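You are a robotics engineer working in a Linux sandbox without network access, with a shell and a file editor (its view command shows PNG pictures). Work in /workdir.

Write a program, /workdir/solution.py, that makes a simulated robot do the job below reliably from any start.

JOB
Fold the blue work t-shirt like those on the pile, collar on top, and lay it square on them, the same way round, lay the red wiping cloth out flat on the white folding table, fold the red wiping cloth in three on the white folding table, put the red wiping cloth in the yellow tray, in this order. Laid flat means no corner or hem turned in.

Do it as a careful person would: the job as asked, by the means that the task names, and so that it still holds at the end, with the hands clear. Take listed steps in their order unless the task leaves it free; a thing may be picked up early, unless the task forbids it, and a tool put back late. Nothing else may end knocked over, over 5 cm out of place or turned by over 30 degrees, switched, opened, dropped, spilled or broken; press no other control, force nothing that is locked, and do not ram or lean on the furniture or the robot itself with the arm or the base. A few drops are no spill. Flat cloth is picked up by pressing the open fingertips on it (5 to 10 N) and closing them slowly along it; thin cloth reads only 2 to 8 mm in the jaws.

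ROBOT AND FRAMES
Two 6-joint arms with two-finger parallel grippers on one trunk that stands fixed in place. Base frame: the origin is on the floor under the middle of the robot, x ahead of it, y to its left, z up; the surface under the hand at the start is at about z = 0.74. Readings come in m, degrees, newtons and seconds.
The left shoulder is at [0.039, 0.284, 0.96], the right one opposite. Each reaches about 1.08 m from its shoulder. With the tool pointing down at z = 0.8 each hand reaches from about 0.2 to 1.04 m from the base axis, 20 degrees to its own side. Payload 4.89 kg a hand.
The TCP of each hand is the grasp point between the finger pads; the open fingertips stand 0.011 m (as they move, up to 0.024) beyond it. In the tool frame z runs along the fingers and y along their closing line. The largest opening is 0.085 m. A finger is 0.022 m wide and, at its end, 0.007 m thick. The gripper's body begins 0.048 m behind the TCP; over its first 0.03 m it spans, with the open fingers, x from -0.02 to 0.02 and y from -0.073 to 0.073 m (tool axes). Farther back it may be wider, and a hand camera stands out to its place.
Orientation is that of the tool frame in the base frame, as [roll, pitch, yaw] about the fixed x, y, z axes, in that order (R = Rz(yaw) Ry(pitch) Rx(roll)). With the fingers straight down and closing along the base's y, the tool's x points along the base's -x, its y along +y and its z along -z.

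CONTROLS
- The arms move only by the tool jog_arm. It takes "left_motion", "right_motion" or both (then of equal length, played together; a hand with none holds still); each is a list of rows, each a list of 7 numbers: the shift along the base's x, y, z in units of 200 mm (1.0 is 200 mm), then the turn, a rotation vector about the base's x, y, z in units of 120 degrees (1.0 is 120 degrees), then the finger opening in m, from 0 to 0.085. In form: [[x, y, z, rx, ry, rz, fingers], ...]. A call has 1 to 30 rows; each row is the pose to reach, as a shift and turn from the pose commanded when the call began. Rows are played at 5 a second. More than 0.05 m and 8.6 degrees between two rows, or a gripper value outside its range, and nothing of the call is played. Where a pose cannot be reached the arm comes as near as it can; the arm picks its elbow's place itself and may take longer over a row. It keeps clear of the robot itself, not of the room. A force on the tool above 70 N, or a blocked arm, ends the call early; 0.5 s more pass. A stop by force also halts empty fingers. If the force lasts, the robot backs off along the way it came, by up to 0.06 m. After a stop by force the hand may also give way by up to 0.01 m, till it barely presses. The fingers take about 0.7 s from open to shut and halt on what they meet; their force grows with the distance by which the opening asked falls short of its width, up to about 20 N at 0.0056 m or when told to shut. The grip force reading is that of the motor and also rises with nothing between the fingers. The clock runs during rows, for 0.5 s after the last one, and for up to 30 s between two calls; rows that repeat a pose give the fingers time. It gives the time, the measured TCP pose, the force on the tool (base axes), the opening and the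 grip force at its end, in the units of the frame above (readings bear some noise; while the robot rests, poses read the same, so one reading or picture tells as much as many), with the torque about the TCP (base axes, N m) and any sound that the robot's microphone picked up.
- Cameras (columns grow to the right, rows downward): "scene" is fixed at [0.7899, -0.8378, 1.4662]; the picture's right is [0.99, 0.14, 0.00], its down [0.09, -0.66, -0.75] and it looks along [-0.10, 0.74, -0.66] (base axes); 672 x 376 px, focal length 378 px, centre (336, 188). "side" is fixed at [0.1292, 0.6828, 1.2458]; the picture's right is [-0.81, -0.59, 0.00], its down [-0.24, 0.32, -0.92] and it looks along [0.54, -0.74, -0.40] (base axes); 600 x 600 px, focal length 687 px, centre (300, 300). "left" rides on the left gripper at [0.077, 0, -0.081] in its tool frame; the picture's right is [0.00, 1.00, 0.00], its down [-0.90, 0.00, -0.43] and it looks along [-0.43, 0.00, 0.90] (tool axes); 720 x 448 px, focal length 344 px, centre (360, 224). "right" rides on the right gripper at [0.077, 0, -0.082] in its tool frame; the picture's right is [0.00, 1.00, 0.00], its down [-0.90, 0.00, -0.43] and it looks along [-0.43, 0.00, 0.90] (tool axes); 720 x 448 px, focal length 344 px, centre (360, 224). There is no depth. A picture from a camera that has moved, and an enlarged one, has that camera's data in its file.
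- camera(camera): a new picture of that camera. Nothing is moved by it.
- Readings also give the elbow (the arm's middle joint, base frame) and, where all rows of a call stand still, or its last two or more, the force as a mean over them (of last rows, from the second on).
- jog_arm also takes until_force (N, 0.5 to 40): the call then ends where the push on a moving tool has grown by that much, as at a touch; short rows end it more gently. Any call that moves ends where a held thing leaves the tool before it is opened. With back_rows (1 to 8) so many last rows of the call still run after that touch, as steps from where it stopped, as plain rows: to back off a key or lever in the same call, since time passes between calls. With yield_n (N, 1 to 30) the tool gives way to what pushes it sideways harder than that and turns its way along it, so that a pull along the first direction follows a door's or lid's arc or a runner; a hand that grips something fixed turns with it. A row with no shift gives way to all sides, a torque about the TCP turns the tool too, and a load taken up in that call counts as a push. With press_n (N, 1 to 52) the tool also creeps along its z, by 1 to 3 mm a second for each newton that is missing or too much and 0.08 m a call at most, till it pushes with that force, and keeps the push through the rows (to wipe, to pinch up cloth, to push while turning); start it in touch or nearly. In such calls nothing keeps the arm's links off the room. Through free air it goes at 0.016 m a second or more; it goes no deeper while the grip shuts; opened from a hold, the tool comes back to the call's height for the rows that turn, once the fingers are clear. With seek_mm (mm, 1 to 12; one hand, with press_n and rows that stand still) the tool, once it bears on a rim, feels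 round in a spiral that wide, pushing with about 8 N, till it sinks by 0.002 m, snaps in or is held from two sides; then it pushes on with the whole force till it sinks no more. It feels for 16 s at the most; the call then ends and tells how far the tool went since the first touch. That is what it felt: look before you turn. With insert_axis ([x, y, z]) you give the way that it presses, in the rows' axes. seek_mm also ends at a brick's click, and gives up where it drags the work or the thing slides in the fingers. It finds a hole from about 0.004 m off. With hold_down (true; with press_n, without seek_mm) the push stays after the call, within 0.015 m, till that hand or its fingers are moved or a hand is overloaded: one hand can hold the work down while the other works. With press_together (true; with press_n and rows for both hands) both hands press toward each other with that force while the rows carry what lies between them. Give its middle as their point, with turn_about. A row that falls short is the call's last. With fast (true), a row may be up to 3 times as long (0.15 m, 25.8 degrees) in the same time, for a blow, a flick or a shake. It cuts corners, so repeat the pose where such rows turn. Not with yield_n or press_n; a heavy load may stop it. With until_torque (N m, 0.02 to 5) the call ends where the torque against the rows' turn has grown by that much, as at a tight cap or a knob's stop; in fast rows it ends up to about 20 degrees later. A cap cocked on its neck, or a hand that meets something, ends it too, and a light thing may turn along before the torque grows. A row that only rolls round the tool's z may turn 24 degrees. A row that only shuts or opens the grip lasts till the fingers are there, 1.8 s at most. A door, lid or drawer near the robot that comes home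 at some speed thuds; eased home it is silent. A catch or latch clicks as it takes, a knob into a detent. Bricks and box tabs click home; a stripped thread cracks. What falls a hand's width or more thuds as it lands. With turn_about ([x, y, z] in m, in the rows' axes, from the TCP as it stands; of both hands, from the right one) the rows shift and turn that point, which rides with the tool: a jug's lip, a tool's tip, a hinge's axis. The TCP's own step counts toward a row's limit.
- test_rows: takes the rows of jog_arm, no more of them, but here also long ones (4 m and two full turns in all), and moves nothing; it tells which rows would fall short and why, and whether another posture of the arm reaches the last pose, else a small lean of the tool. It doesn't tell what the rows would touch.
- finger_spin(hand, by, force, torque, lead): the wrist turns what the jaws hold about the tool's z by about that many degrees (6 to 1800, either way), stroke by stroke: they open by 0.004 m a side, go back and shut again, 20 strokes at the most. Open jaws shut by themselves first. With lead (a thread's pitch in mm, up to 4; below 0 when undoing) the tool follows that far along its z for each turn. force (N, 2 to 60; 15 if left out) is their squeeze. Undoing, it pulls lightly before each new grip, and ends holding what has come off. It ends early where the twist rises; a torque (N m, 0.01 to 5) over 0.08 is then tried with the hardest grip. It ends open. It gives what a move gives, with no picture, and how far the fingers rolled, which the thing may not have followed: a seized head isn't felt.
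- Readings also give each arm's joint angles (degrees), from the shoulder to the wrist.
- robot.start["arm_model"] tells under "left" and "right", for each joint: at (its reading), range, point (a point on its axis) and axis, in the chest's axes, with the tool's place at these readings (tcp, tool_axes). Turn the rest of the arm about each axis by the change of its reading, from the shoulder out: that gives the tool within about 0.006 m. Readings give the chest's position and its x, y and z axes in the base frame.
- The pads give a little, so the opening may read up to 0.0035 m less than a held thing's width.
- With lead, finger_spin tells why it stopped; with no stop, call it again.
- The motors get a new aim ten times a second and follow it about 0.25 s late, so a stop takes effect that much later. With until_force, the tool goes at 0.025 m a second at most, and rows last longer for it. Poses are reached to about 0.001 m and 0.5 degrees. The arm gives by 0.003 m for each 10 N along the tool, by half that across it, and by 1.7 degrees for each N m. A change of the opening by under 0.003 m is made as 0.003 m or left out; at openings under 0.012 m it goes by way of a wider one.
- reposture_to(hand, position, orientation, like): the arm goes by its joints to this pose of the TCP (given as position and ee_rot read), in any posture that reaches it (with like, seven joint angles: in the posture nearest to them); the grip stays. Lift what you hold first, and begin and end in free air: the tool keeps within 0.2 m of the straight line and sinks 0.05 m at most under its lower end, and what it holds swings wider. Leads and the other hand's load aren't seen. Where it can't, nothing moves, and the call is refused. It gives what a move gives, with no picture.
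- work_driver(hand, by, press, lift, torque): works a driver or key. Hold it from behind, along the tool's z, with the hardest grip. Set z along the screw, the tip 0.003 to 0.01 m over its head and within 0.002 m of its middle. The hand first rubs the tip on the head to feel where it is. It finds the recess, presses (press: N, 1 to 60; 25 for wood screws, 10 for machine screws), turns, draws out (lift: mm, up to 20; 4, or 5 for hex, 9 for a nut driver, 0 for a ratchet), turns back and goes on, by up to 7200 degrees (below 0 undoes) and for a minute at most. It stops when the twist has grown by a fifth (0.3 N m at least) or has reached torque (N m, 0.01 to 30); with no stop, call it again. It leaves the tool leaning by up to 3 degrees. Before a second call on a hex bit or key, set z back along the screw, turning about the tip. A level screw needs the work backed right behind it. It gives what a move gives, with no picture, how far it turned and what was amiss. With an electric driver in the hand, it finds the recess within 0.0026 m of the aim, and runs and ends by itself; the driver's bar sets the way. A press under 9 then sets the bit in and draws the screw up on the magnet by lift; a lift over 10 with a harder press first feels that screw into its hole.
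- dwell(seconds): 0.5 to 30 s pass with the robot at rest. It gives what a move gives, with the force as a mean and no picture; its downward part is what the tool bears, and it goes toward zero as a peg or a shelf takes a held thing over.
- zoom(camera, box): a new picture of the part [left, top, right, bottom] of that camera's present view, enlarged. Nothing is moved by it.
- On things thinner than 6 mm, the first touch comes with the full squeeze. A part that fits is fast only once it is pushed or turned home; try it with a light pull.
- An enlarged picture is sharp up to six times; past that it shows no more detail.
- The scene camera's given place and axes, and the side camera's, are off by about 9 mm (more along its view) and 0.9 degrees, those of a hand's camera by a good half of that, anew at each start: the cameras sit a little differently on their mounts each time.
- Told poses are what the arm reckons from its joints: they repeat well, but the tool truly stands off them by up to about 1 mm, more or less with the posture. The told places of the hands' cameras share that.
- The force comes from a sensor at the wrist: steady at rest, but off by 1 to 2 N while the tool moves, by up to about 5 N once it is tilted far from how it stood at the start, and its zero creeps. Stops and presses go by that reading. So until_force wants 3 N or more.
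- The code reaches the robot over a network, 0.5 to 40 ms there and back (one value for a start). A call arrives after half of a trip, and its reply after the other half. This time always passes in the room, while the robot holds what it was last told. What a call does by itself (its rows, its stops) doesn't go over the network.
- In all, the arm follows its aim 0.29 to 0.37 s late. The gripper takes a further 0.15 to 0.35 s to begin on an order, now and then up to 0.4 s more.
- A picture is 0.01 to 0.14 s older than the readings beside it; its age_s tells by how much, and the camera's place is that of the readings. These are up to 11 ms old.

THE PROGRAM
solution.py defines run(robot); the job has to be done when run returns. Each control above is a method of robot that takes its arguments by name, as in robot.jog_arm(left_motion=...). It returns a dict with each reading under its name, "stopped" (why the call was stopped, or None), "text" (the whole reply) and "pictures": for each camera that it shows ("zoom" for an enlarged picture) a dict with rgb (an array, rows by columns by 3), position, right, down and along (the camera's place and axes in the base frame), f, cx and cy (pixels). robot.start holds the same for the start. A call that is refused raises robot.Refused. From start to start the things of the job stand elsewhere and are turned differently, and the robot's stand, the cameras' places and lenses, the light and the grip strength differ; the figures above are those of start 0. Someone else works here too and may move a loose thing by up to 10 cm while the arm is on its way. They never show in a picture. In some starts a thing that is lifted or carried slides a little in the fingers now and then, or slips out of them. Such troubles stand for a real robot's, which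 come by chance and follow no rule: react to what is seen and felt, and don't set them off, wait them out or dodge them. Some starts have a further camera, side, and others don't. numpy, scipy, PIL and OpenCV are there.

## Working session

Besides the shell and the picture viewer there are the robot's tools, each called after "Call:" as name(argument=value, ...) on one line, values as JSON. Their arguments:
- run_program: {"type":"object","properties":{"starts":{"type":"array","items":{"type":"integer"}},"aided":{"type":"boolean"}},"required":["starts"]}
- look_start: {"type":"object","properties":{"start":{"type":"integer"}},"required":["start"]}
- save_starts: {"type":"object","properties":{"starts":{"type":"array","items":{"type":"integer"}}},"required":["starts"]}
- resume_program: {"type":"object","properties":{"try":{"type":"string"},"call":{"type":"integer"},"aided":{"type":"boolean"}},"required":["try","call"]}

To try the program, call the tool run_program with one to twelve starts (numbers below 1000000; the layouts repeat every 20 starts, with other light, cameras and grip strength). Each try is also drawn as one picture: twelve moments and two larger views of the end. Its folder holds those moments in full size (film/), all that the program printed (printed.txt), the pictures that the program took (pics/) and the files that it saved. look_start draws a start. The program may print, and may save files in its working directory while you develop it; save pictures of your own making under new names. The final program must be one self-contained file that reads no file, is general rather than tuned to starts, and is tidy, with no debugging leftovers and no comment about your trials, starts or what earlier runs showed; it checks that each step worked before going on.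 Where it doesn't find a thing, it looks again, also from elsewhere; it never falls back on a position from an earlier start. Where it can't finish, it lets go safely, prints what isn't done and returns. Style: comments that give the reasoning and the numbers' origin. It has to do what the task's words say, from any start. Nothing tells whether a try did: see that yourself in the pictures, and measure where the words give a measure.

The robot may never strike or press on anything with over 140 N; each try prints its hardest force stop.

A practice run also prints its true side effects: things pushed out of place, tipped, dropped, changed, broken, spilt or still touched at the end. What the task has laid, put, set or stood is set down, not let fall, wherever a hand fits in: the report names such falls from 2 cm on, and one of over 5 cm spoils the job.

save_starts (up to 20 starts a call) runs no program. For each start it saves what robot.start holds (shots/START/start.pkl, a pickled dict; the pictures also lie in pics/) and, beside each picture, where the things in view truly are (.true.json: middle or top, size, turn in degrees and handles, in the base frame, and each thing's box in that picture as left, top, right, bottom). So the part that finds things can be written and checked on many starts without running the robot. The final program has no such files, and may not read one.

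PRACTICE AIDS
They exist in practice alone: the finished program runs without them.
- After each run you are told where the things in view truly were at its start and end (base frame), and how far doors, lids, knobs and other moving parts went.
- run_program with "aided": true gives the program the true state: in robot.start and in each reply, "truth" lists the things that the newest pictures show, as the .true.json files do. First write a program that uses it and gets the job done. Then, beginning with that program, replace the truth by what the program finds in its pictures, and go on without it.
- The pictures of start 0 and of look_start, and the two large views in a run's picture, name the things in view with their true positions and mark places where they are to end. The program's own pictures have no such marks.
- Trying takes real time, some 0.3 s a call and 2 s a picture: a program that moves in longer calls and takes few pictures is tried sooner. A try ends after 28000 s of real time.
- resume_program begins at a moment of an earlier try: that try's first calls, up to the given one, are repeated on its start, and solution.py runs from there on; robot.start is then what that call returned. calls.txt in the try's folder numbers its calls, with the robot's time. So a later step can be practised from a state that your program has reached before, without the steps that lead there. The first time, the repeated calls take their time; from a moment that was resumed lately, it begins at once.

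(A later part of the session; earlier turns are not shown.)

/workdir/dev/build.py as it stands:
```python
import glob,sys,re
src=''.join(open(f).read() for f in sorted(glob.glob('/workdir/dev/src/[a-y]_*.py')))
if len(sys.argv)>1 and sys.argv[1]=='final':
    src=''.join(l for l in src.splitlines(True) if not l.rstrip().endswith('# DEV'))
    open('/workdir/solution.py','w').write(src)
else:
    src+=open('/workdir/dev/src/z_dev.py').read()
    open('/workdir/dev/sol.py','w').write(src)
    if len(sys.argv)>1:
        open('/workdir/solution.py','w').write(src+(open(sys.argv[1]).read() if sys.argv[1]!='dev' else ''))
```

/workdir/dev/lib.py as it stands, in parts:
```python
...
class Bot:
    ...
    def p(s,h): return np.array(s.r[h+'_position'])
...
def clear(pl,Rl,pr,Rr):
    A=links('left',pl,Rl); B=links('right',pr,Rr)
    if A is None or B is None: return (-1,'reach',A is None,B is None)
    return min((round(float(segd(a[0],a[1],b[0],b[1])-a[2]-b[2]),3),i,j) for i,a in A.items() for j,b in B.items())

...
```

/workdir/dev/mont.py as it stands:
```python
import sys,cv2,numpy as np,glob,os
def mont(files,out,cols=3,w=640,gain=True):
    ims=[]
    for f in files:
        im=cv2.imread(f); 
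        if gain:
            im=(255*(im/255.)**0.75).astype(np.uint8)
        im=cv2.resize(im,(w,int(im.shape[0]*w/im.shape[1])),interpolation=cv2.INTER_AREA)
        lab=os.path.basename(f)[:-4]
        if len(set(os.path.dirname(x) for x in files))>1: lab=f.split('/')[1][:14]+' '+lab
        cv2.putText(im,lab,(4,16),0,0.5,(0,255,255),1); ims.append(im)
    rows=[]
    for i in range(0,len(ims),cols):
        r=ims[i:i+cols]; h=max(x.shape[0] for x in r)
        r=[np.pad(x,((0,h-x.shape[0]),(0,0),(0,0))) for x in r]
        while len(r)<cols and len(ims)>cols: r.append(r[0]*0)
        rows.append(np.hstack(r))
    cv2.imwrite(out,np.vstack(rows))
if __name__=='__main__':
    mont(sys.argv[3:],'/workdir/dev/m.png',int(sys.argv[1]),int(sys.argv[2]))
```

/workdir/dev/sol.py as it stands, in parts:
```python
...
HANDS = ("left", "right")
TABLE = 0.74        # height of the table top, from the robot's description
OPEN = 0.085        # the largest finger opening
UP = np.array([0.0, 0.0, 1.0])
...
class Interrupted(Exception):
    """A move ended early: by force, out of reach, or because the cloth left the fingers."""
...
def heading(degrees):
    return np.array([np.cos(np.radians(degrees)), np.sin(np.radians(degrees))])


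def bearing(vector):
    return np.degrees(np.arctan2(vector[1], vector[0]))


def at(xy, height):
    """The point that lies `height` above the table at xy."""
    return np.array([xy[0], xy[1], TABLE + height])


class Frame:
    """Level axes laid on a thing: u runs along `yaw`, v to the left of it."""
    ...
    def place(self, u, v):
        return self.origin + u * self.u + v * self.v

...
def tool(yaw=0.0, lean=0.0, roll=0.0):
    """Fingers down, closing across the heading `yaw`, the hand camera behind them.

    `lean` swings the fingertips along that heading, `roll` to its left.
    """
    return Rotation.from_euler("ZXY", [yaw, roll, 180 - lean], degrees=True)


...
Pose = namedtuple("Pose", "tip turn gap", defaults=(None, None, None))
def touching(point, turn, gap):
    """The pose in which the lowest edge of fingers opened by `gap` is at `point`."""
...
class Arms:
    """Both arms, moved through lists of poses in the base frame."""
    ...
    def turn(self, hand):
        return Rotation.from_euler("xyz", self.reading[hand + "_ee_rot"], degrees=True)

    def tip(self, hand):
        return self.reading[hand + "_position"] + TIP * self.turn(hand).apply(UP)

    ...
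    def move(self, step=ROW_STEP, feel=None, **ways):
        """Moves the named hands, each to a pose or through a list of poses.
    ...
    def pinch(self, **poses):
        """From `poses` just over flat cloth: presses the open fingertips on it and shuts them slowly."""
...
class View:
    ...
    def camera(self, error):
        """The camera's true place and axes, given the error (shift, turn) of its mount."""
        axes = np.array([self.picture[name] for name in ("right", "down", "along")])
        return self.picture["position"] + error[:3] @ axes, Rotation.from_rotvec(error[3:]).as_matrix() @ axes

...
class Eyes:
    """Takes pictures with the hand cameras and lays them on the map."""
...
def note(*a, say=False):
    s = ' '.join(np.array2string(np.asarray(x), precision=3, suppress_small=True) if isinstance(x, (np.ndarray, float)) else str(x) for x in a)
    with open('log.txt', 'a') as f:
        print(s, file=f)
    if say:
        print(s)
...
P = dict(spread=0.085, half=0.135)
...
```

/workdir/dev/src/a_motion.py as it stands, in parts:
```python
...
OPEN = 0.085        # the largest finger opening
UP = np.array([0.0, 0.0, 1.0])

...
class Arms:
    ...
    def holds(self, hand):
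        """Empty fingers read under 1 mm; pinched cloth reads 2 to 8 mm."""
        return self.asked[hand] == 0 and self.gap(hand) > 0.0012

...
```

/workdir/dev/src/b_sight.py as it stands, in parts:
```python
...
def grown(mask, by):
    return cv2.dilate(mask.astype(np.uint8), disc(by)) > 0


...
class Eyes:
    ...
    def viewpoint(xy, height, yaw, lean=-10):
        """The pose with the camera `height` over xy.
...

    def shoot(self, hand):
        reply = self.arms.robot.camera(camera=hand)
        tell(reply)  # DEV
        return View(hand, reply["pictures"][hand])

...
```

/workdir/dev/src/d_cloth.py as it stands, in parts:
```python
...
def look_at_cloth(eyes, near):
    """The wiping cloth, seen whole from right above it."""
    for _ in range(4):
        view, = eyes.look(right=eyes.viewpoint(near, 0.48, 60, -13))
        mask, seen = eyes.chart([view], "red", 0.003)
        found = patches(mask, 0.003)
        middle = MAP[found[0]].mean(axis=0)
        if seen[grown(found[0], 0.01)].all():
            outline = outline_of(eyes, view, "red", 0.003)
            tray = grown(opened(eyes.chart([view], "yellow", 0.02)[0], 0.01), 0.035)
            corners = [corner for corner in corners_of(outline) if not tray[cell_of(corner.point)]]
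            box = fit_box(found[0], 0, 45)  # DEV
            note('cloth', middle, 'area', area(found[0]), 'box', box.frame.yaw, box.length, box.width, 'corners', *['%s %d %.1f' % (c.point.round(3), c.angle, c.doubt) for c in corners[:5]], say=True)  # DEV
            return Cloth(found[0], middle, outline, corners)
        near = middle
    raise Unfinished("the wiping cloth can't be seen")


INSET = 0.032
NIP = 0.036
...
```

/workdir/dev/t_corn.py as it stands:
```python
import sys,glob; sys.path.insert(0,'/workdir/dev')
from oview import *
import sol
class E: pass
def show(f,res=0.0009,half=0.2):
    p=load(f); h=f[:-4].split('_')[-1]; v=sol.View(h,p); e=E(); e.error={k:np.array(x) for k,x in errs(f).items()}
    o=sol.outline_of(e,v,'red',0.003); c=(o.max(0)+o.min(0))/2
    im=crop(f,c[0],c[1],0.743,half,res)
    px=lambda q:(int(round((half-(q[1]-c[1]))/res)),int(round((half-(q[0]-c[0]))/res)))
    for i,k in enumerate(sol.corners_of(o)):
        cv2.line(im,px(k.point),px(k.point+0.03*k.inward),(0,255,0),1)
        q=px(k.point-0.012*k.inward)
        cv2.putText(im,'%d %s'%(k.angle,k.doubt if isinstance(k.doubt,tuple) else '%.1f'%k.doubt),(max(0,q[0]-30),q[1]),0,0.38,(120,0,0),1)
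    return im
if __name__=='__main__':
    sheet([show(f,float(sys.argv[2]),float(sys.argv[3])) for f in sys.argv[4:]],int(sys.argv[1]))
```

View /workdir/dev/m.png

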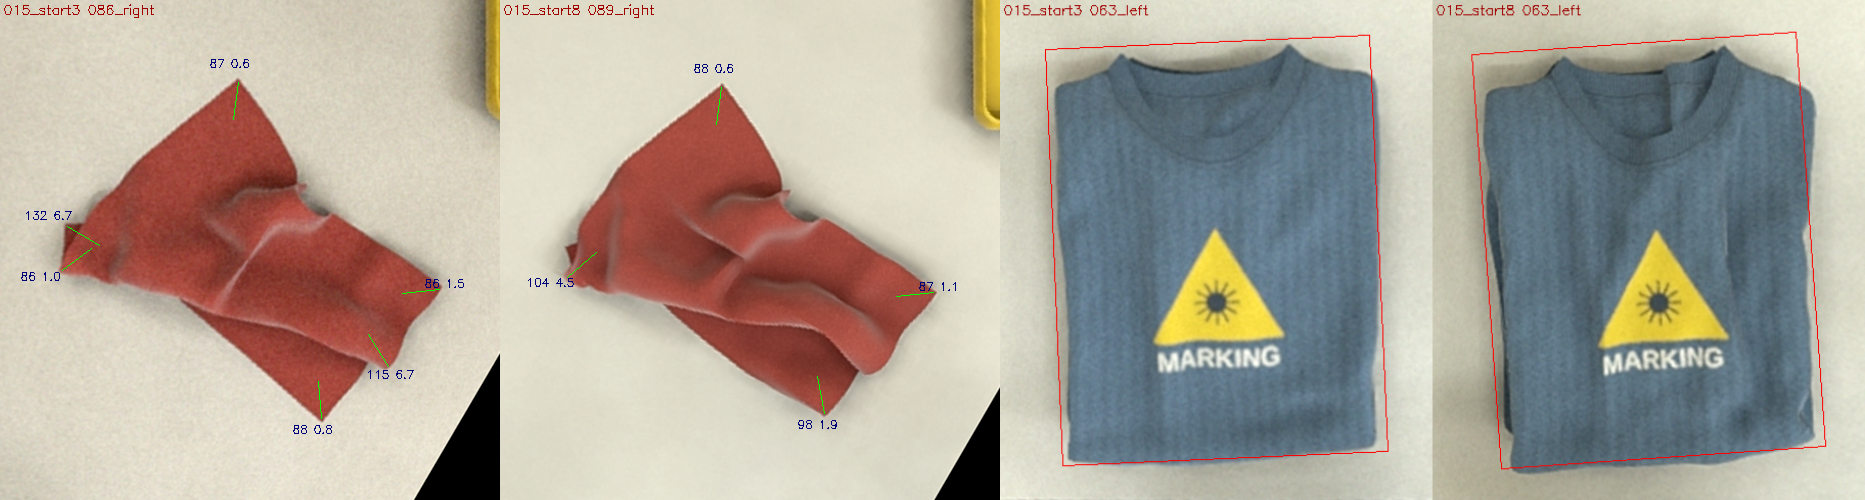

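```bash
cd /workdir/dev; python3 - <<'E'
s=open('src/d_cloth.py').read()
i=s.index("INSET = 0.032")
s=s[:i]+'''NIP = 0.06
LEFT_REST = Pose(np.array([0.48, 0.33, TABLE + 0.25]), tool(), OPEN)


def corner_grip(corner, hem, lean=0):
    """The pose that pinches a corner across one of its hems: 1 is the hem to the left of `inward`."""
    along = Frame(corner.point, bearing(corner.inward) + 45 * hem)
    return touching(at(along.place(P['side'], -hem * (NIP / 2 + P['in'])), 0.005), tool(along.yaw, lean), NIP)


def pinch_from_above(arms, **grips):
    arms.move(**{hand: [pose._replace(tip=pose.tip + 0.12 * UP), pose._replace(tip=pose.tip + 0.03 * UP)]
                 for hand, pose in grips.items()})
    if not arms.pinch(**grips):
        raise Interrupted("the pinch is empty")


def let_go(arms, hands, gap=NIP):
    arms.move(**{hand: [Pose(gap=gap)] * 3 + [Pose(arms.tip(hand) + 0.01 * UP), Pose(arms.tip(hand) + 0.1 * UP)] for hand in hands})


def draw_out(arms, eyes, corner, spot):
    """Draws the cloth out by one corner, so that a second one trails beside it, and takes that too."""
    grip = corner_grip(corner, 1)
    pinch_from_above(arms, left=grip)
    goal = np.array([spot[0], max(grip.tip[1] + 0.2, spot[1])])
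    arms.move(left=[Pose(grip.tip + np.r_[-0.03 * corner.inward, 0.04]), Pose(at(goal, 0.04), tool(-45, 0, 0))])
    arms.move(left=Pose(at(goal + [0, 0.02], 0.04), Rotation.from_euler('x', -25, degrees=True) * tool(-45)))
    cloth = look_at_cloth(eyes, goal - [0, 0.2])
    others = [other for other in cloth.corners if np.linalg.norm(other.point - goal) > 0.12 and abs(bearing(other.point - goal) + 90) > 15]
    second = others[0]
    body = -np.sign(second.point[0] - goal[0])
    pinch_from_above(arms, right=corner_grip(second, body))
    return body, tool(-90 if body < 0 else 0)


def take_hem(arms, pair):
    left, right = sorted(pair, key=lambda corner: -corner.point[1])
    across = heading(bearing(left.point - right.point) - 90)
    body = np.sign((left.inward + right.inward) @ across)
    pinch_from_above(arms, left=corner_grip(left, -body), right=corner_grip(right, body))
    return body, tool(-90)


def lay_out(arms, spot, body, left_turn):
    """Lifts the cloth by the two corners held, stretches the hem between them and lays it out round `spot`."""
    apart = np.linalg.norm((arms.tip("left") - arms.tip("right"))[:2])
    turns = {"left": left_turn, "right": tool(90)}

    def station(ahead, up, apart):
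        return {hand: Pose(at(spot + [body * ahead, side * apart / 2], up), turns[hand])
                for hand, side in zip(HANDS, (1, -1))}

    def follow(*stations, **options):
        arms.move(**{hand: [poses[hand] for poses in stations] for hand in HANDS}, **options)

    follow({hand: Pose(arms.tip(hand) + 0.1 * UP) for hand in HANDS}, station(0.15, 0.33, apart))
    follow(station(0.15, 0.33, 0.5), feel=dict(until_force=P['stretch']))
    apart = arms.tip("left")[1] - arms.tip("right")[1] - 0.008
    note('apart', apart, say=True)  # DEV
    arms.robot.camera(camera='side') if 'side' in arms.robot.start['pictures'] else 0  # DEV
    drop = P.get('drop', 0.24)
    follow(station(0.17, drop + 0.04, apart), station(0.15, drop - 0.005, apart), station(0.10, drop - 0.045, apart),
           station(0.13 - drop, 0.025, apart), station(0.10 - drop, 0.008, apart), step=0.04)
    let_go(arms, HANDS)
    arms.move(left=LEFT_REST)
'''
open('src/d_cloth.py','w').write(s)
E
cat > e3.py <<'E'
def load_errors(eyes, run):
    eyes.error = {h: np.array(e) for h, e in eval([l for l in open('/workdir/runs/%s/log.txt' % run) if l.startswith('errors')][-1][7:]).items()}
def run(robot):
    P.update(stretch=4, side=0.02); P['in']=0.01
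    arms = Arms(robot); eyes = Eyes(arms)
    load_errors(eyes, RUN)
    try:
        spot = np.array([TX-0.083, TY-0.06])
        arms.move(left=[Pose(arms.tip('left')+0.02*UP),LEFT_REST])
        c = look_at_cloth(eyes, np.array([TX-0.12, TY-0.37]))
        lay_out(arms, spot, *draw_out(arms, eyes, c.corners[0], spot))
        c = look_at_cloth(eyes, spot)
        pairs=[(a.doubt+b.doubt,i,j) for i,a in enumerate(c.corners) for j,b in enumerate(c.corners) if i<j and 0.12<np.linalg.norm(a.point-b.point)<0.34]
        _,i,j=min(pairs)
        lay_out(arms, spot, *take_hem(arms,(c.corners[i],c.corners[j])))
        c = look_at_cloth(eyes, spot)
    except Exception:
        import traceback; print(traceback.format_exc()[-500:])
    note('errors', repr({h: list(map(float, e.round(5))) for h, e in eyes.error.items()}))
RUN,TX,TY='015_start3',0.655,0.262
E
python3 build.py e3.py; cd ..; sed -n '52,62p' runs/015_start3/calls.txt | cut -c1-120; sed -n '56,63p' runs/015_start8/calls.txt | cut -c1-120
```

```text
52 124.4 s jog_arm
53 125.8 s jog_arm
54 128.4 s jog_arm
55 128.4 s camera
56 131.6 s jog_arm
57 134.0 s jog_arm
58 134.0 s camera
59 136.4 s jog_arm
60 137.4 s jog_arm
61 140.3 s jog_arm
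62 142.3 s jog_arm
56 129.4 s jog_arm
57 132.0 s jog_arm
58 132.0 s camera
59 135.2 s jog_arm
60 137.7 s jog_arm
61 137.7 s camera
62 140.0 s jog_arm
63 141.1 s jog_arm
```

Call:
resume_program(try="015_start3", call=55, aided=true)

```text
start 3: the program ran to its end; ended at 136 s after 4 calls; force stops 0; side effects: none; picture: runs/016_start3/film.png
truly, at the start (base frame, m): blue work t-shirt middle [0.668, 0.26, 0.742], its own corners (two of the hem, then the upper outer ends) [[0.301, 0.509, 0.742], [0.301, 0.011, 0.742], [0.85, -0.102, 0.741], [0.85, 0.622, 0.741]], the middle of its top edge [0.982, 0.26, 0.742], 100% lying open; red wiping cloth middle [0.532, -0.11, 0.757], its own corners [[0.472, -0.055, 0.741], [0.426, -0.146, 0.741], [0.664, -0.157, 0.773], [0.528, 0.0, 0.741]], 33% lying open; white folding table top [0.655, 0.262, 0.74], turned 90.0 degrees; wiper tray top [0.805, -0.245, 0.744], turned -90.0 degrees; yellow tray middle [0.805, -0.245, 0.755], turned -90.0 degrees; green lead middle [0.521, -0.51, 0.743]
truly, at the end (base frame, m): blue work t-shirt middle [0.496, 0.71, 0.792], its own corners (two of the hem, then the upper outer ends) [[0.635, 0.761, 0.784], [0.645, 0.674, 0.793], [0.58, 0.708, 0.786], [0.576, 0.695, 0.801]], the middle of its top edge [0.672, 0.715, 0.781], 28% lying open; red wiping cloth middle [0.532, -0.11, 0.757], its own corners [[0.472, -0.055, 0.741], [0.426, -0.146, 0.741], [0.664, -0.157, 0.773], [0.528, 0.0, 0.741]], 33% lying open; white folding table top [0.655, 0.262, 0.74], turned 90.0 degrees; wiper tray top [0.805, -0.245, 0.744], turned -90.0 degrees; yellow tray middle [0.805, -0.245, 0.755], turned -90.0 degrees
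cloth [ 0.539 -0.113] area 0.025 box 36.25 0.19 0.204 corners [ 0.53  -0.003] 93 1.4 [ 0.473 -0.058] 86 2.3 [ 0.434 -0.107] 90 2.8 [ 0.514 -0.027] 124 3.6 [ 0.428 -0.147] 76 3.8
ile "solution.py", line 691, in pinch_from_above
    arms.move(**{hand: [pose._replace(tip=pose.tip + 0.12 * UP), pose._replace(tip=pose.tip + 0.03 * UP)]
    ~~~~~~~~~^^^^^^^^^^^^^^^^^^^^^^^^^^^^^^^^^^^^^^^^^^^^^^^^^^^^^^^^^^^^^^^^^^^^^^^^^^^^^^^^^^^^^^^^^^^^
                 for hand, pose in grips.items()})
                 ^^^^^^^^^^^^^^^^^^^^^^^^^^^^^^^^^
  File "solution.py", line 146, in move
    raise Interrupted("a pose was out of reach")
<run_path>.Interrupted: a pose was out of reach
```

```bash
cd /workdir/dev; tail -n 2 ../runs/016_start3/log.txt | cut -c1-200; python3 - <<'E'
s=open('src/d_cloth.py').read()
s=s.replace('''    pinch_from_above(arms, left=grip)
''','''    arms.move(right=Pose(at(corner.point - [0, 0.32], 0.36)))
    pinch_from_above(arms, left=grip)
''')
open('src/d_cloth.py','w').write(s)
E
python3 build.py e3.py
```

```text
136.2 real   3 rows 11 l [0.516 0.041 0.89 ] err 0.151 F [-0.1, 0.8, -0.3] gap 0.0660   
errors {'left': [-0.00043, -0.00151, 0.01434, 0.00593, 0.00651, -0.00515], 'right': [-0.00135, 0.00466, 0.00355, -0.00472, 0.00417, -0.00465]}
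```

Call:
resume_program(try="015_start3", call=55, aided=true)

```text
start 3: the program ran to its end; ended at 155 s after 12 calls; force stops 0; side effects: wiper is still touched; picture: runs/017_start3/film.png
truly, at the start (base frame, m): blue work t-shirt middle [0.668, 0.26, 0.742], its own corners (two of the hem, then the upper outer ends) [[0.301, 0.509, 0.742], [0.301, 0.011, 0.742], [0.85, -0.102, 0.741], [0.85, 0.622, 0.741]], the middle of its top edge [0.982, 0.26, 0.742], 100% lying open; red wiping cloth middle [0.532, -0.11, 0.757], its own corners [[0.472, -0.055, 0.741], [0.426, -0.146, 0.741], [0.664, -0.157, 0.773], [0.528, 0.0, 0.741]], 33% lying open; white folding table top [0.655, 0.262, 0.74], turned 90.0 degrees; wiper tray top [0.805, -0.245, 0.744], turned -90.0 degrees; yellow tray middle [0.805, -0.245, 0.755], turned -90.0 degrees; green lead middle [0.521, -0.51, 0.743]
truly, at the end (base frame, m): blue work t-shirt middle [0.496, 0.71, 0.792], its own corners (two of the hem, then the upper outer ends) [[0.635, 0.761, 0.784], [0.645, 0.674, 0.793], [0.58, 0.708, 0.786], [0.576, 0.695, 0.801]], the middle of its top edge [0.672, 0.715, 0.781], 28% lying open; red wiping cloth middle [0.565, 0.112, 0.758], its own corners [[0.414, 0.108, 0.741], [0.528, -0.036, 0.741], [0.72, 0.164, 0.741], [0.563, 0.234, 0.759]], 59% lying open; white folding table top [0.655, 0.262, 0.74], turned 90.0 degrees; wiper tray top [0.805, -0.245, 0.744], turned -90.0 degrees
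cloth [ 0.539 -0.113] area 0.025 box 36. 0.191 0.203 corners [ 0.529 -0.005] 95 1.7 [ 0.474 -0.058] 91 2.2 [ 0.435 -0.107] 92 2.9 [ 0.428 -0.147] 75 3.4 [ 0.514 -0.027] 125 3.8
 "solution.py", line 665, in look_at_cloth
    view, = eyes.look(right=eyes.viewpoint(near, 0.48, 60, -13))
            ~~~~~~~~~^^^^^^^^^^^^^^^^^^^^^^^^^^^^^^^^^^^^^^^^^^^
  File "solution.py", line 267, in look
    self.arms.move(**{hand: [pose, pose] for hand, pose in poses.items()})
    ~~~~~~~~~~~~~~^^^^^^^^^^^^^^^^^^^^^^^^^^^^^^^^^^^^^^^^^^^^^^^^^^^^^^^^
  File "solution.py", line 146, in move
    raise Interrupted("a pose was out of reach")
<run_path>.Interrupted: a pose was out of reach
```

```bash
cd /workdir/dev; tail -n 7 ../runs/017_start3/log.txt | cut -c1-200; python3 - <<'E'
from lib import *
import sol
def tcp(p): return p.tip-0.0245*p.turn.apply([0,0,1]),p.turn
V=sol.Eyes.viewpoint
L=sol.Pose(np.array([0.572,0.222,0.78]),Rot.from_euler('x',-25,degrees=True)*tool(-45))
for d,h,yaw,lean in ((0.2,0.48,60,-13),(0.3,0.42,90,0),(0.3,0.42,60,0),(0.35,0.42,90,5),(0.25,0.48,90,-10)):
    R=V((0.572,0.202-d),h,yaw,lean)
    print(d,h,yaw,lean,R.tip.round(3),clear(*tcp(L),*tcp(R)))
L=sol.Pose(np.array([0.516,0.041,0.89]),tool(-30)); R=V((0.535,-0.108),0.48,60,-13); print(clear(*tcp(L),*tcp(R)))
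E
```

```text
146.6 real  18 rows  3 l [ 0.527 -0.05   0.741] err 0.003 F [0.8, 0.9, 6.8] gap 0.0028 {'press_n': 7, 'insert_axis': [0, 0, -1]}  
149.7 real  10 rows  8 l [0.571 0.202 0.776] err 0.004 F [0.0, 0.0, -0.1] gap 0.0025   
151.1 real   5 rows  4 l [0.572 0.223 0.78 ] err 0.001 F [-0.3, 0.0, 0.8] gap 0.0025   
153.9 real   9 rows 10 r [0.597 0.047 1.1  ] err 0.001 F [0.4, -0.7, 0.1] gap 0.0853   
   TRUTH red wipin centre [0.565, 0.112, 0.758] own_corners [[0.414, 0.108, 0.741], [0.528, -0.036, 0.741], [0.72, 0.164, 0.741], [0.563, 0.235, 0.758]] corners [[0.414, 0.108, 0.741], [0.554, -0.055,
155.3 real   4 rows  4 r [0.592 0.115 1.099] err 0.036 F [-0.1, 0.0, 1.0] gap 0.0853   
errors {'left': [-0.00043, -0.00151, 0.01434, 0.00593, 0.00651, -0.00515], 'right': [-0.00135, 0.00466, 0.00355, -0.00472, 0.00417, -0.00465]}
0.2 0.48 60 -13 [0.598 0.046 1.1  ] (0.229, 'w3', 'fing')
0.3 0.42 90 0 [ 0.572 -0.021  1.054] (0.275, 'w3', 'fing')
0.3 0.42 60 0 [ 0.61  -0.031  1.054] (0.286, 'w3', 'fing')
0.35 0.42 90 5 [ 0.572 -0.062  1.062] (0.317, 'w3', 'fing')
0.25 0.48 90 -10 [0.572 0.01  1.103] (0.263, 'w3', 'fing')
(0.016, 'w2', 'w3')
```

```bash
cd /workdir/dev; python3 - <<'E'
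s=open('src/b_sight.py').read()
s=s.replace('''    def shoot(self, hand):''','''    @classmethod
    def toward(cls, hand, xy, height):
        """A viewpoint on xy from the hand's own side: above it, or as near to that as the arm easily gets."""
        way = xy - SHOULDERS[hand]
        back = max(0, np.linalg.norm(way) - 0.66)
        return cls.viewpoint(xy - back * heading(bearing(way)), height, bearing(way),
                             np.degrees(np.arctan2(back, height)) - 13)

    def shoot(self, hand):''')
open('src/b_sight.py','w').write(s)
s=open('src/a_motion.py').read()
s=s.replace('''UP = np.array''','''SHOULDERS = {"left": np.array([0.06, 0.42]), "right": np.array([0.06, -0.42])}   # the arms' upright axes
UP = np.array''')
open('src/a_motion.py','w').write(s)
s=open('src/d_cloth.py').read()
s=s.replace('eyes.viewpoint(near, 0.48, 60, -13))','eyes.toward("right", near, 0.48))')
s=s.replace('if seen[grown(found[0], 0.01)].all():','if eyes.arms.holds("left") or seen[grown(found[0], 0.01)].all():')
open('src/d_cloth.py','w').write(s)
E
python3 build.py e3.py
```

```text
(no output)
```

Call:
resume_program(try="015_start3", call=55, aided=true)

```text
start 3: the program ran to its end; ended at 207 s after 31 calls; force stops 0; side effects: none; picture: runs/018_start3/film.png
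truly, at the start (base frame, m): blue work t-shirt middle [0.668, 0.26, 0.742], its own corners (two of the hem, then the upper outer ends) [[0.301, 0.509, 0.742], [0.301, 0.011, 0.742], [0.85, -0.102, 0.741], [0.85, 0.622, 0.741]], the middle of its top edge [0.982, 0.26, 0.742], 100% lying open; red wiping cloth middle [0.532, -0.11, 0.757], its own corners [[0.472, -0.055, 0.741], [0.426, -0.146, 0.741], [0.664, -0.157, 0.773], [0.528, 0.0, 0.741]], 33% lying open; white folding table top [0.655, 0.262, 0.74], turned 90.0 degrees; wiper tray top [0.805, -0.245, 0.744], turned -90.0 degrees; yellow tray middle [0.805, -0.245, 0.755], turned -90.0 degrees; green lead middle [0.521, -0.51, 0.743]
truly, at the end (base frame, m): blue work t-shirt middle [0.496, 0.71, 0.792], its own corners (two of the hem, then the upper outer ends) [[0.635, 0.761, 0.784], [0.645, 0.674, 0.793], [0.58, 0.708, 0.786], [0.576, 0.695, 0.801]], the middle of its top edge [0.672, 0.715, 0.781], 28% lying open; red wiping cloth middle [0.679, 0.22, 0.745], its own corners [[0.71, 0.382, 0.741], [0.574, 0.241, 0.741], [0.72, 0.046, 0.741], [0.55, 0.188, 0.742]], 49% lying open; white folding table top [0.655, 0.262, 0.74], turned 90.0 degrees; wiper tray top [0.805, -0.245, 0.744], turned -90.0 degrees; folded blue t-shirt middle [0.517, 0.703, 0.769], turned -89.0 degrees
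cloth [ 0.538 -0.113] area 0.025 box 36.75 0.191 0.203 corners [ 0.529 -0.003] 94 0.8 [ 0.474 -0.058] 88 2.7 [ 0.434 -0.106] 93 3.3 [ 0.514 -0.027] 124 3.5 [ 0.428 -0.145] 70 3.7
cloth [0.561 0.102] area 0.047 box -42.5 0.214 0.288 corners [0.717 0.161] 89 0.4 [ 0.555 -0.06 ] 90 0.6 [0.408 0.1  ] 99 1.7 [0.581 0.274] 69 3.0
apart 0.178
cloth [0.614 0.195] area 0.055 box -0.5 0.288 0.222 corners [0.557 0.322] 91 0.8 [0.76  0.105] 99 1.3 [0.735 0.313] 71 4.2 [0.471 0.119] 128 4.6
apart 0.291
cloth [0.674 0.217] area 0.038 box 2. 0.188 0.34 corners [0.736 0.385] 81 1.2 [0.553 0.187] 97 1.8 [0.723 0.045] 79 3.5 [0.576 0.242] 147 9.5
```

```bash
cd /workdir; d=$(ls -d runs/* | tail -1); cut -c1-200 $d/log.txt | grep -v TRUTH | tail -n 22; ls $d/pics/*.png; python3 dev/t_corn.py 4 0.0011 0.24 $(ls $PWD/$d/pics/*right.png | tail -n 4)
```

```text
155.8 real   3 rows  2 r [0.677 0.139 0.739] err 0.001 F [-0.2, 0.5, -0.4] gap 0.0605   
162.2 real  23 rows  3 r [0.678 0.141 0.741] err 0.003 F [0.9, 0.6, 6.9] gap 0.0028 {'press_n': 7, 'insert_axis': [0, 0, -1]}  
165.0 real  13 rows 11 l [0.422 0.268 1.069] err 0.001 F [-0.1, 0.3, -0.5] gap 0.0025 r [0.421 0.134 1.065] err 0.005 F [0.0, 0.3, -0.4] gap 0.0028   
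167.1 real   6 rows  5 l [0.421 0.294 1.069] err 0.158 F [0.0, -0.6, -0.4] gap 0.0025 r [0.421 0.108 1.067] err 0.156 F [-0.2, 2.4, 0.3] gap 0.0028 {'until_force': 4} stopped in row 1 (right hand): th
apart 0.178
170.5 real  12 rows 14 l [0.712 0.292 0.749] err 0.001 F [-0.2, 0.9, 0.7] gap 0.0025 r [0.712 0.113 0.747] err 0.001 F [-0.4, 0.4, -0.5] gap 0.0028   
173.1 real   6 rows  6 l [0.712 0.292 0.848] err 0.001 F [0.0, 0.7, 0.0] gap 0.0601 r [0.712 0.113 0.847] err 0.000 F [-0.3, 0.5, 0.3] gap 0.0595   
175.9 real   2 rows 11 l [0.48 0.33 0.99] err 0.000 F [-0.4, 0.7, 0.2] gap 0.0853   
178.4 real   2 rows  9 r [0.533 0.154 1.121] err 0.001 F [0.4, 0.2, -0.2] gap 0.0853   
cloth [0.614 0.195] area 0.055 box -0.5 0.288 0.222 corners [0.557 0.322] 91 0.8 [0.76  0.105] 99 1.3 [0.735 0.313] 71 4.2 [0.471 0.119] 128 4.6
181.2 real   3 rows 10 l [0.534 0.283 0.769] err 0.001 F [0.1, 0.5, 0.1] gap 0.0605 r [0.717 0.117 0.768] err 0.000 F [0.3, 0.1, 0.5] gap 0.0608   
182.2 real   2 rows  2 l [0.534 0.283 0.739] err 0.000 F [0.1, 0.8, 0.3] gap 0.0605 r [0.717 0.117 0.738] err 0.001 F [-0.1, -0.2, 0.6] gap 0.0608   
189.4 real  24 rows  3 l [0.534 0.283 0.742] err 0.003 F [-1.5, 1.0, 8.7] gap 0.0037 r [0.718 0.117 0.742] err 0.003 F [1.0, -1.6, 7.8] gap 0.0037 {'press_n': 7, 'insert_axis': [0, 0, -1]}  
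193.3 real  13 rows 12 l [0.422 0.326 1.067] err 0.003 F [-0.2, 1.1, -0.3] gap 0.0037 r [0.422 0.078 1.066] err 0.004 F [-0.5, 0.4, -0.5] gap 0.0037   
195.4 real   5 rows  3 l [0.422 0.352 1.068] err 0.100 F [-0.3, -1.6, -0.1] gap 0.0037 r [0.423 0.053 1.066] err 0.101 F [0.3, 2.6, 0.2] gap 0.0031 {'until_force': 4} stopped in row 1 (left hand): the
apart 0.291
198.8 real  11 rows 14 l [0.712 0.348 0.748] err 0.000 F [-0.4, -0.7, 0.0] gap 0.0040 r [0.711 0.056 0.748] err 0.001 F [-1.0, 1.7, 1.4] gap 0.0040   
201.6 real   5 rows  6 l [0.712 0.348 0.848] err 0.000 F [-0.6, 0.3, 0.0] gap 0.0605 r [0.711 0.056 0.848] err 0.000 F [0.2, -0.6, 0.1] gap 0.0605   
204.4 real   2 rows 11 l [0.48  0.33  0.989] err 0.001 F [0.1, 0.6, -0.1] gap 0.0849   
206.8 real   1 rows  9 r [0.533 0.155 1.12 ] err 0.001 F [0.2, 0.4, -0.3] gap 0.0853   
cloth [0.674 0.217] area 0.038 box 2. 0.188 0.34 corners [0.736 0.385] 81 1.2 [0.553 0.187] 97 1.8 [0.723 0.045] 79 3.5 [0.576 0.242] 147 9.5
errors {'left': [-0.00043, -0.00151, 0.01434, 0.00593, 0.00651, -0.00515], 'right': [-0.00135, 0.00466, 0.00355, -0.00472, 0.00417, -0.00465]}
runs/018_start3/pics/075_left.png
runs/018_start3/pics/078_right.png
runs/018_start3/pics/088_right.png
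runs/018_start3/pics/101_right.png
runs/018_start3/pics/113_right.png
```

View /workdir/dev/m.png

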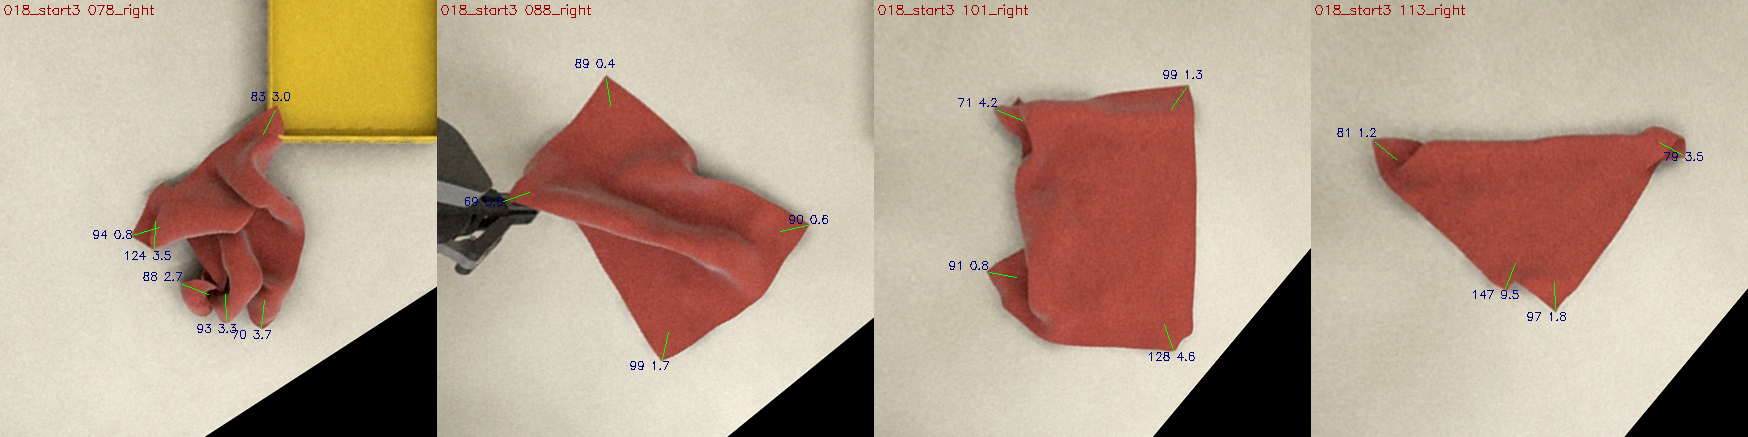

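```bash
cd /workdir; ls runs/018_start3/film; grep TRUTH runs/018_start3/log.txt | grep red | cut -c1-330; python3 dev/mont.py 3 640 $(ls runs/018_start3/film/*.png | head -n 9 | tail -n 6)
```

```text
00_128s.png
01_137s.png
02_137s.png
03_147s.png
04_155s.png
05_165s.png
06_165s.png
07_176s.png
08_189s.png
09_202s.png
10_202s.png
11_207s.png
   TRUTH red wipin centre [0.532, -0.11, 0.757] own_corners [[0.472, -0.055, 0.741], [0.426, -0.146, 0.741], [0.664, -0.157, 0.773], [0.528, 0.0, 0.741]] corners [[0.426, -0.146, 0.741], [0.525, -0.19, 0.752], [0.664, -0.157, 0.773], [0.528, 0.0, 0.741]] top_z 0.793 lies_open 0.33
   TRUTH red wipin centre [0.564, 0.109, 0.757] own_corners [[0.406, 0.101, 0.741], [0.533, -0.044, 0.741], [0.72, 0.163, 0.741], [0.579, 0.231, 0.754]] corners [[0.406, 0.101, 0.741], [0.557, -0.061, 0.748], [0.72, 0.163, 0.741], [0.561, 0.239, 0.791]] top_z 0.817 lies_open 0.61
   TRUTH red wipin centre [0.62, 0.212, 0.747] own_corners [[0.558, 0.326, 0.741], [0.487, 0.117, 0.741], [0.764, 0.104, 0.741], [0.75, 0.291, 0.743]] corners [[0.471, 0.118, 0.741], [0.764, 0.104, 0.741], [0.75, 0.291, 0.743], [0.518, 0.303, 0.752]] top_z 0.775 lies_open 0.71
   TRUTH red wipin centre [0.679, 0.22, 0.745] own_corners [[0.71, 0.382, 0.741], [0.574, 0.241, 0.741], [0.72, 0.046, 0.741], [0.55, 0.188, 0.742]] corners [[0.58, 0.254, 0.746], [0.55, 0.188, 0.742], [0.735, 0.046, 0.75], [0.729, 0.376, 0.761]] top_z 0.773 lies_open 0.49
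```

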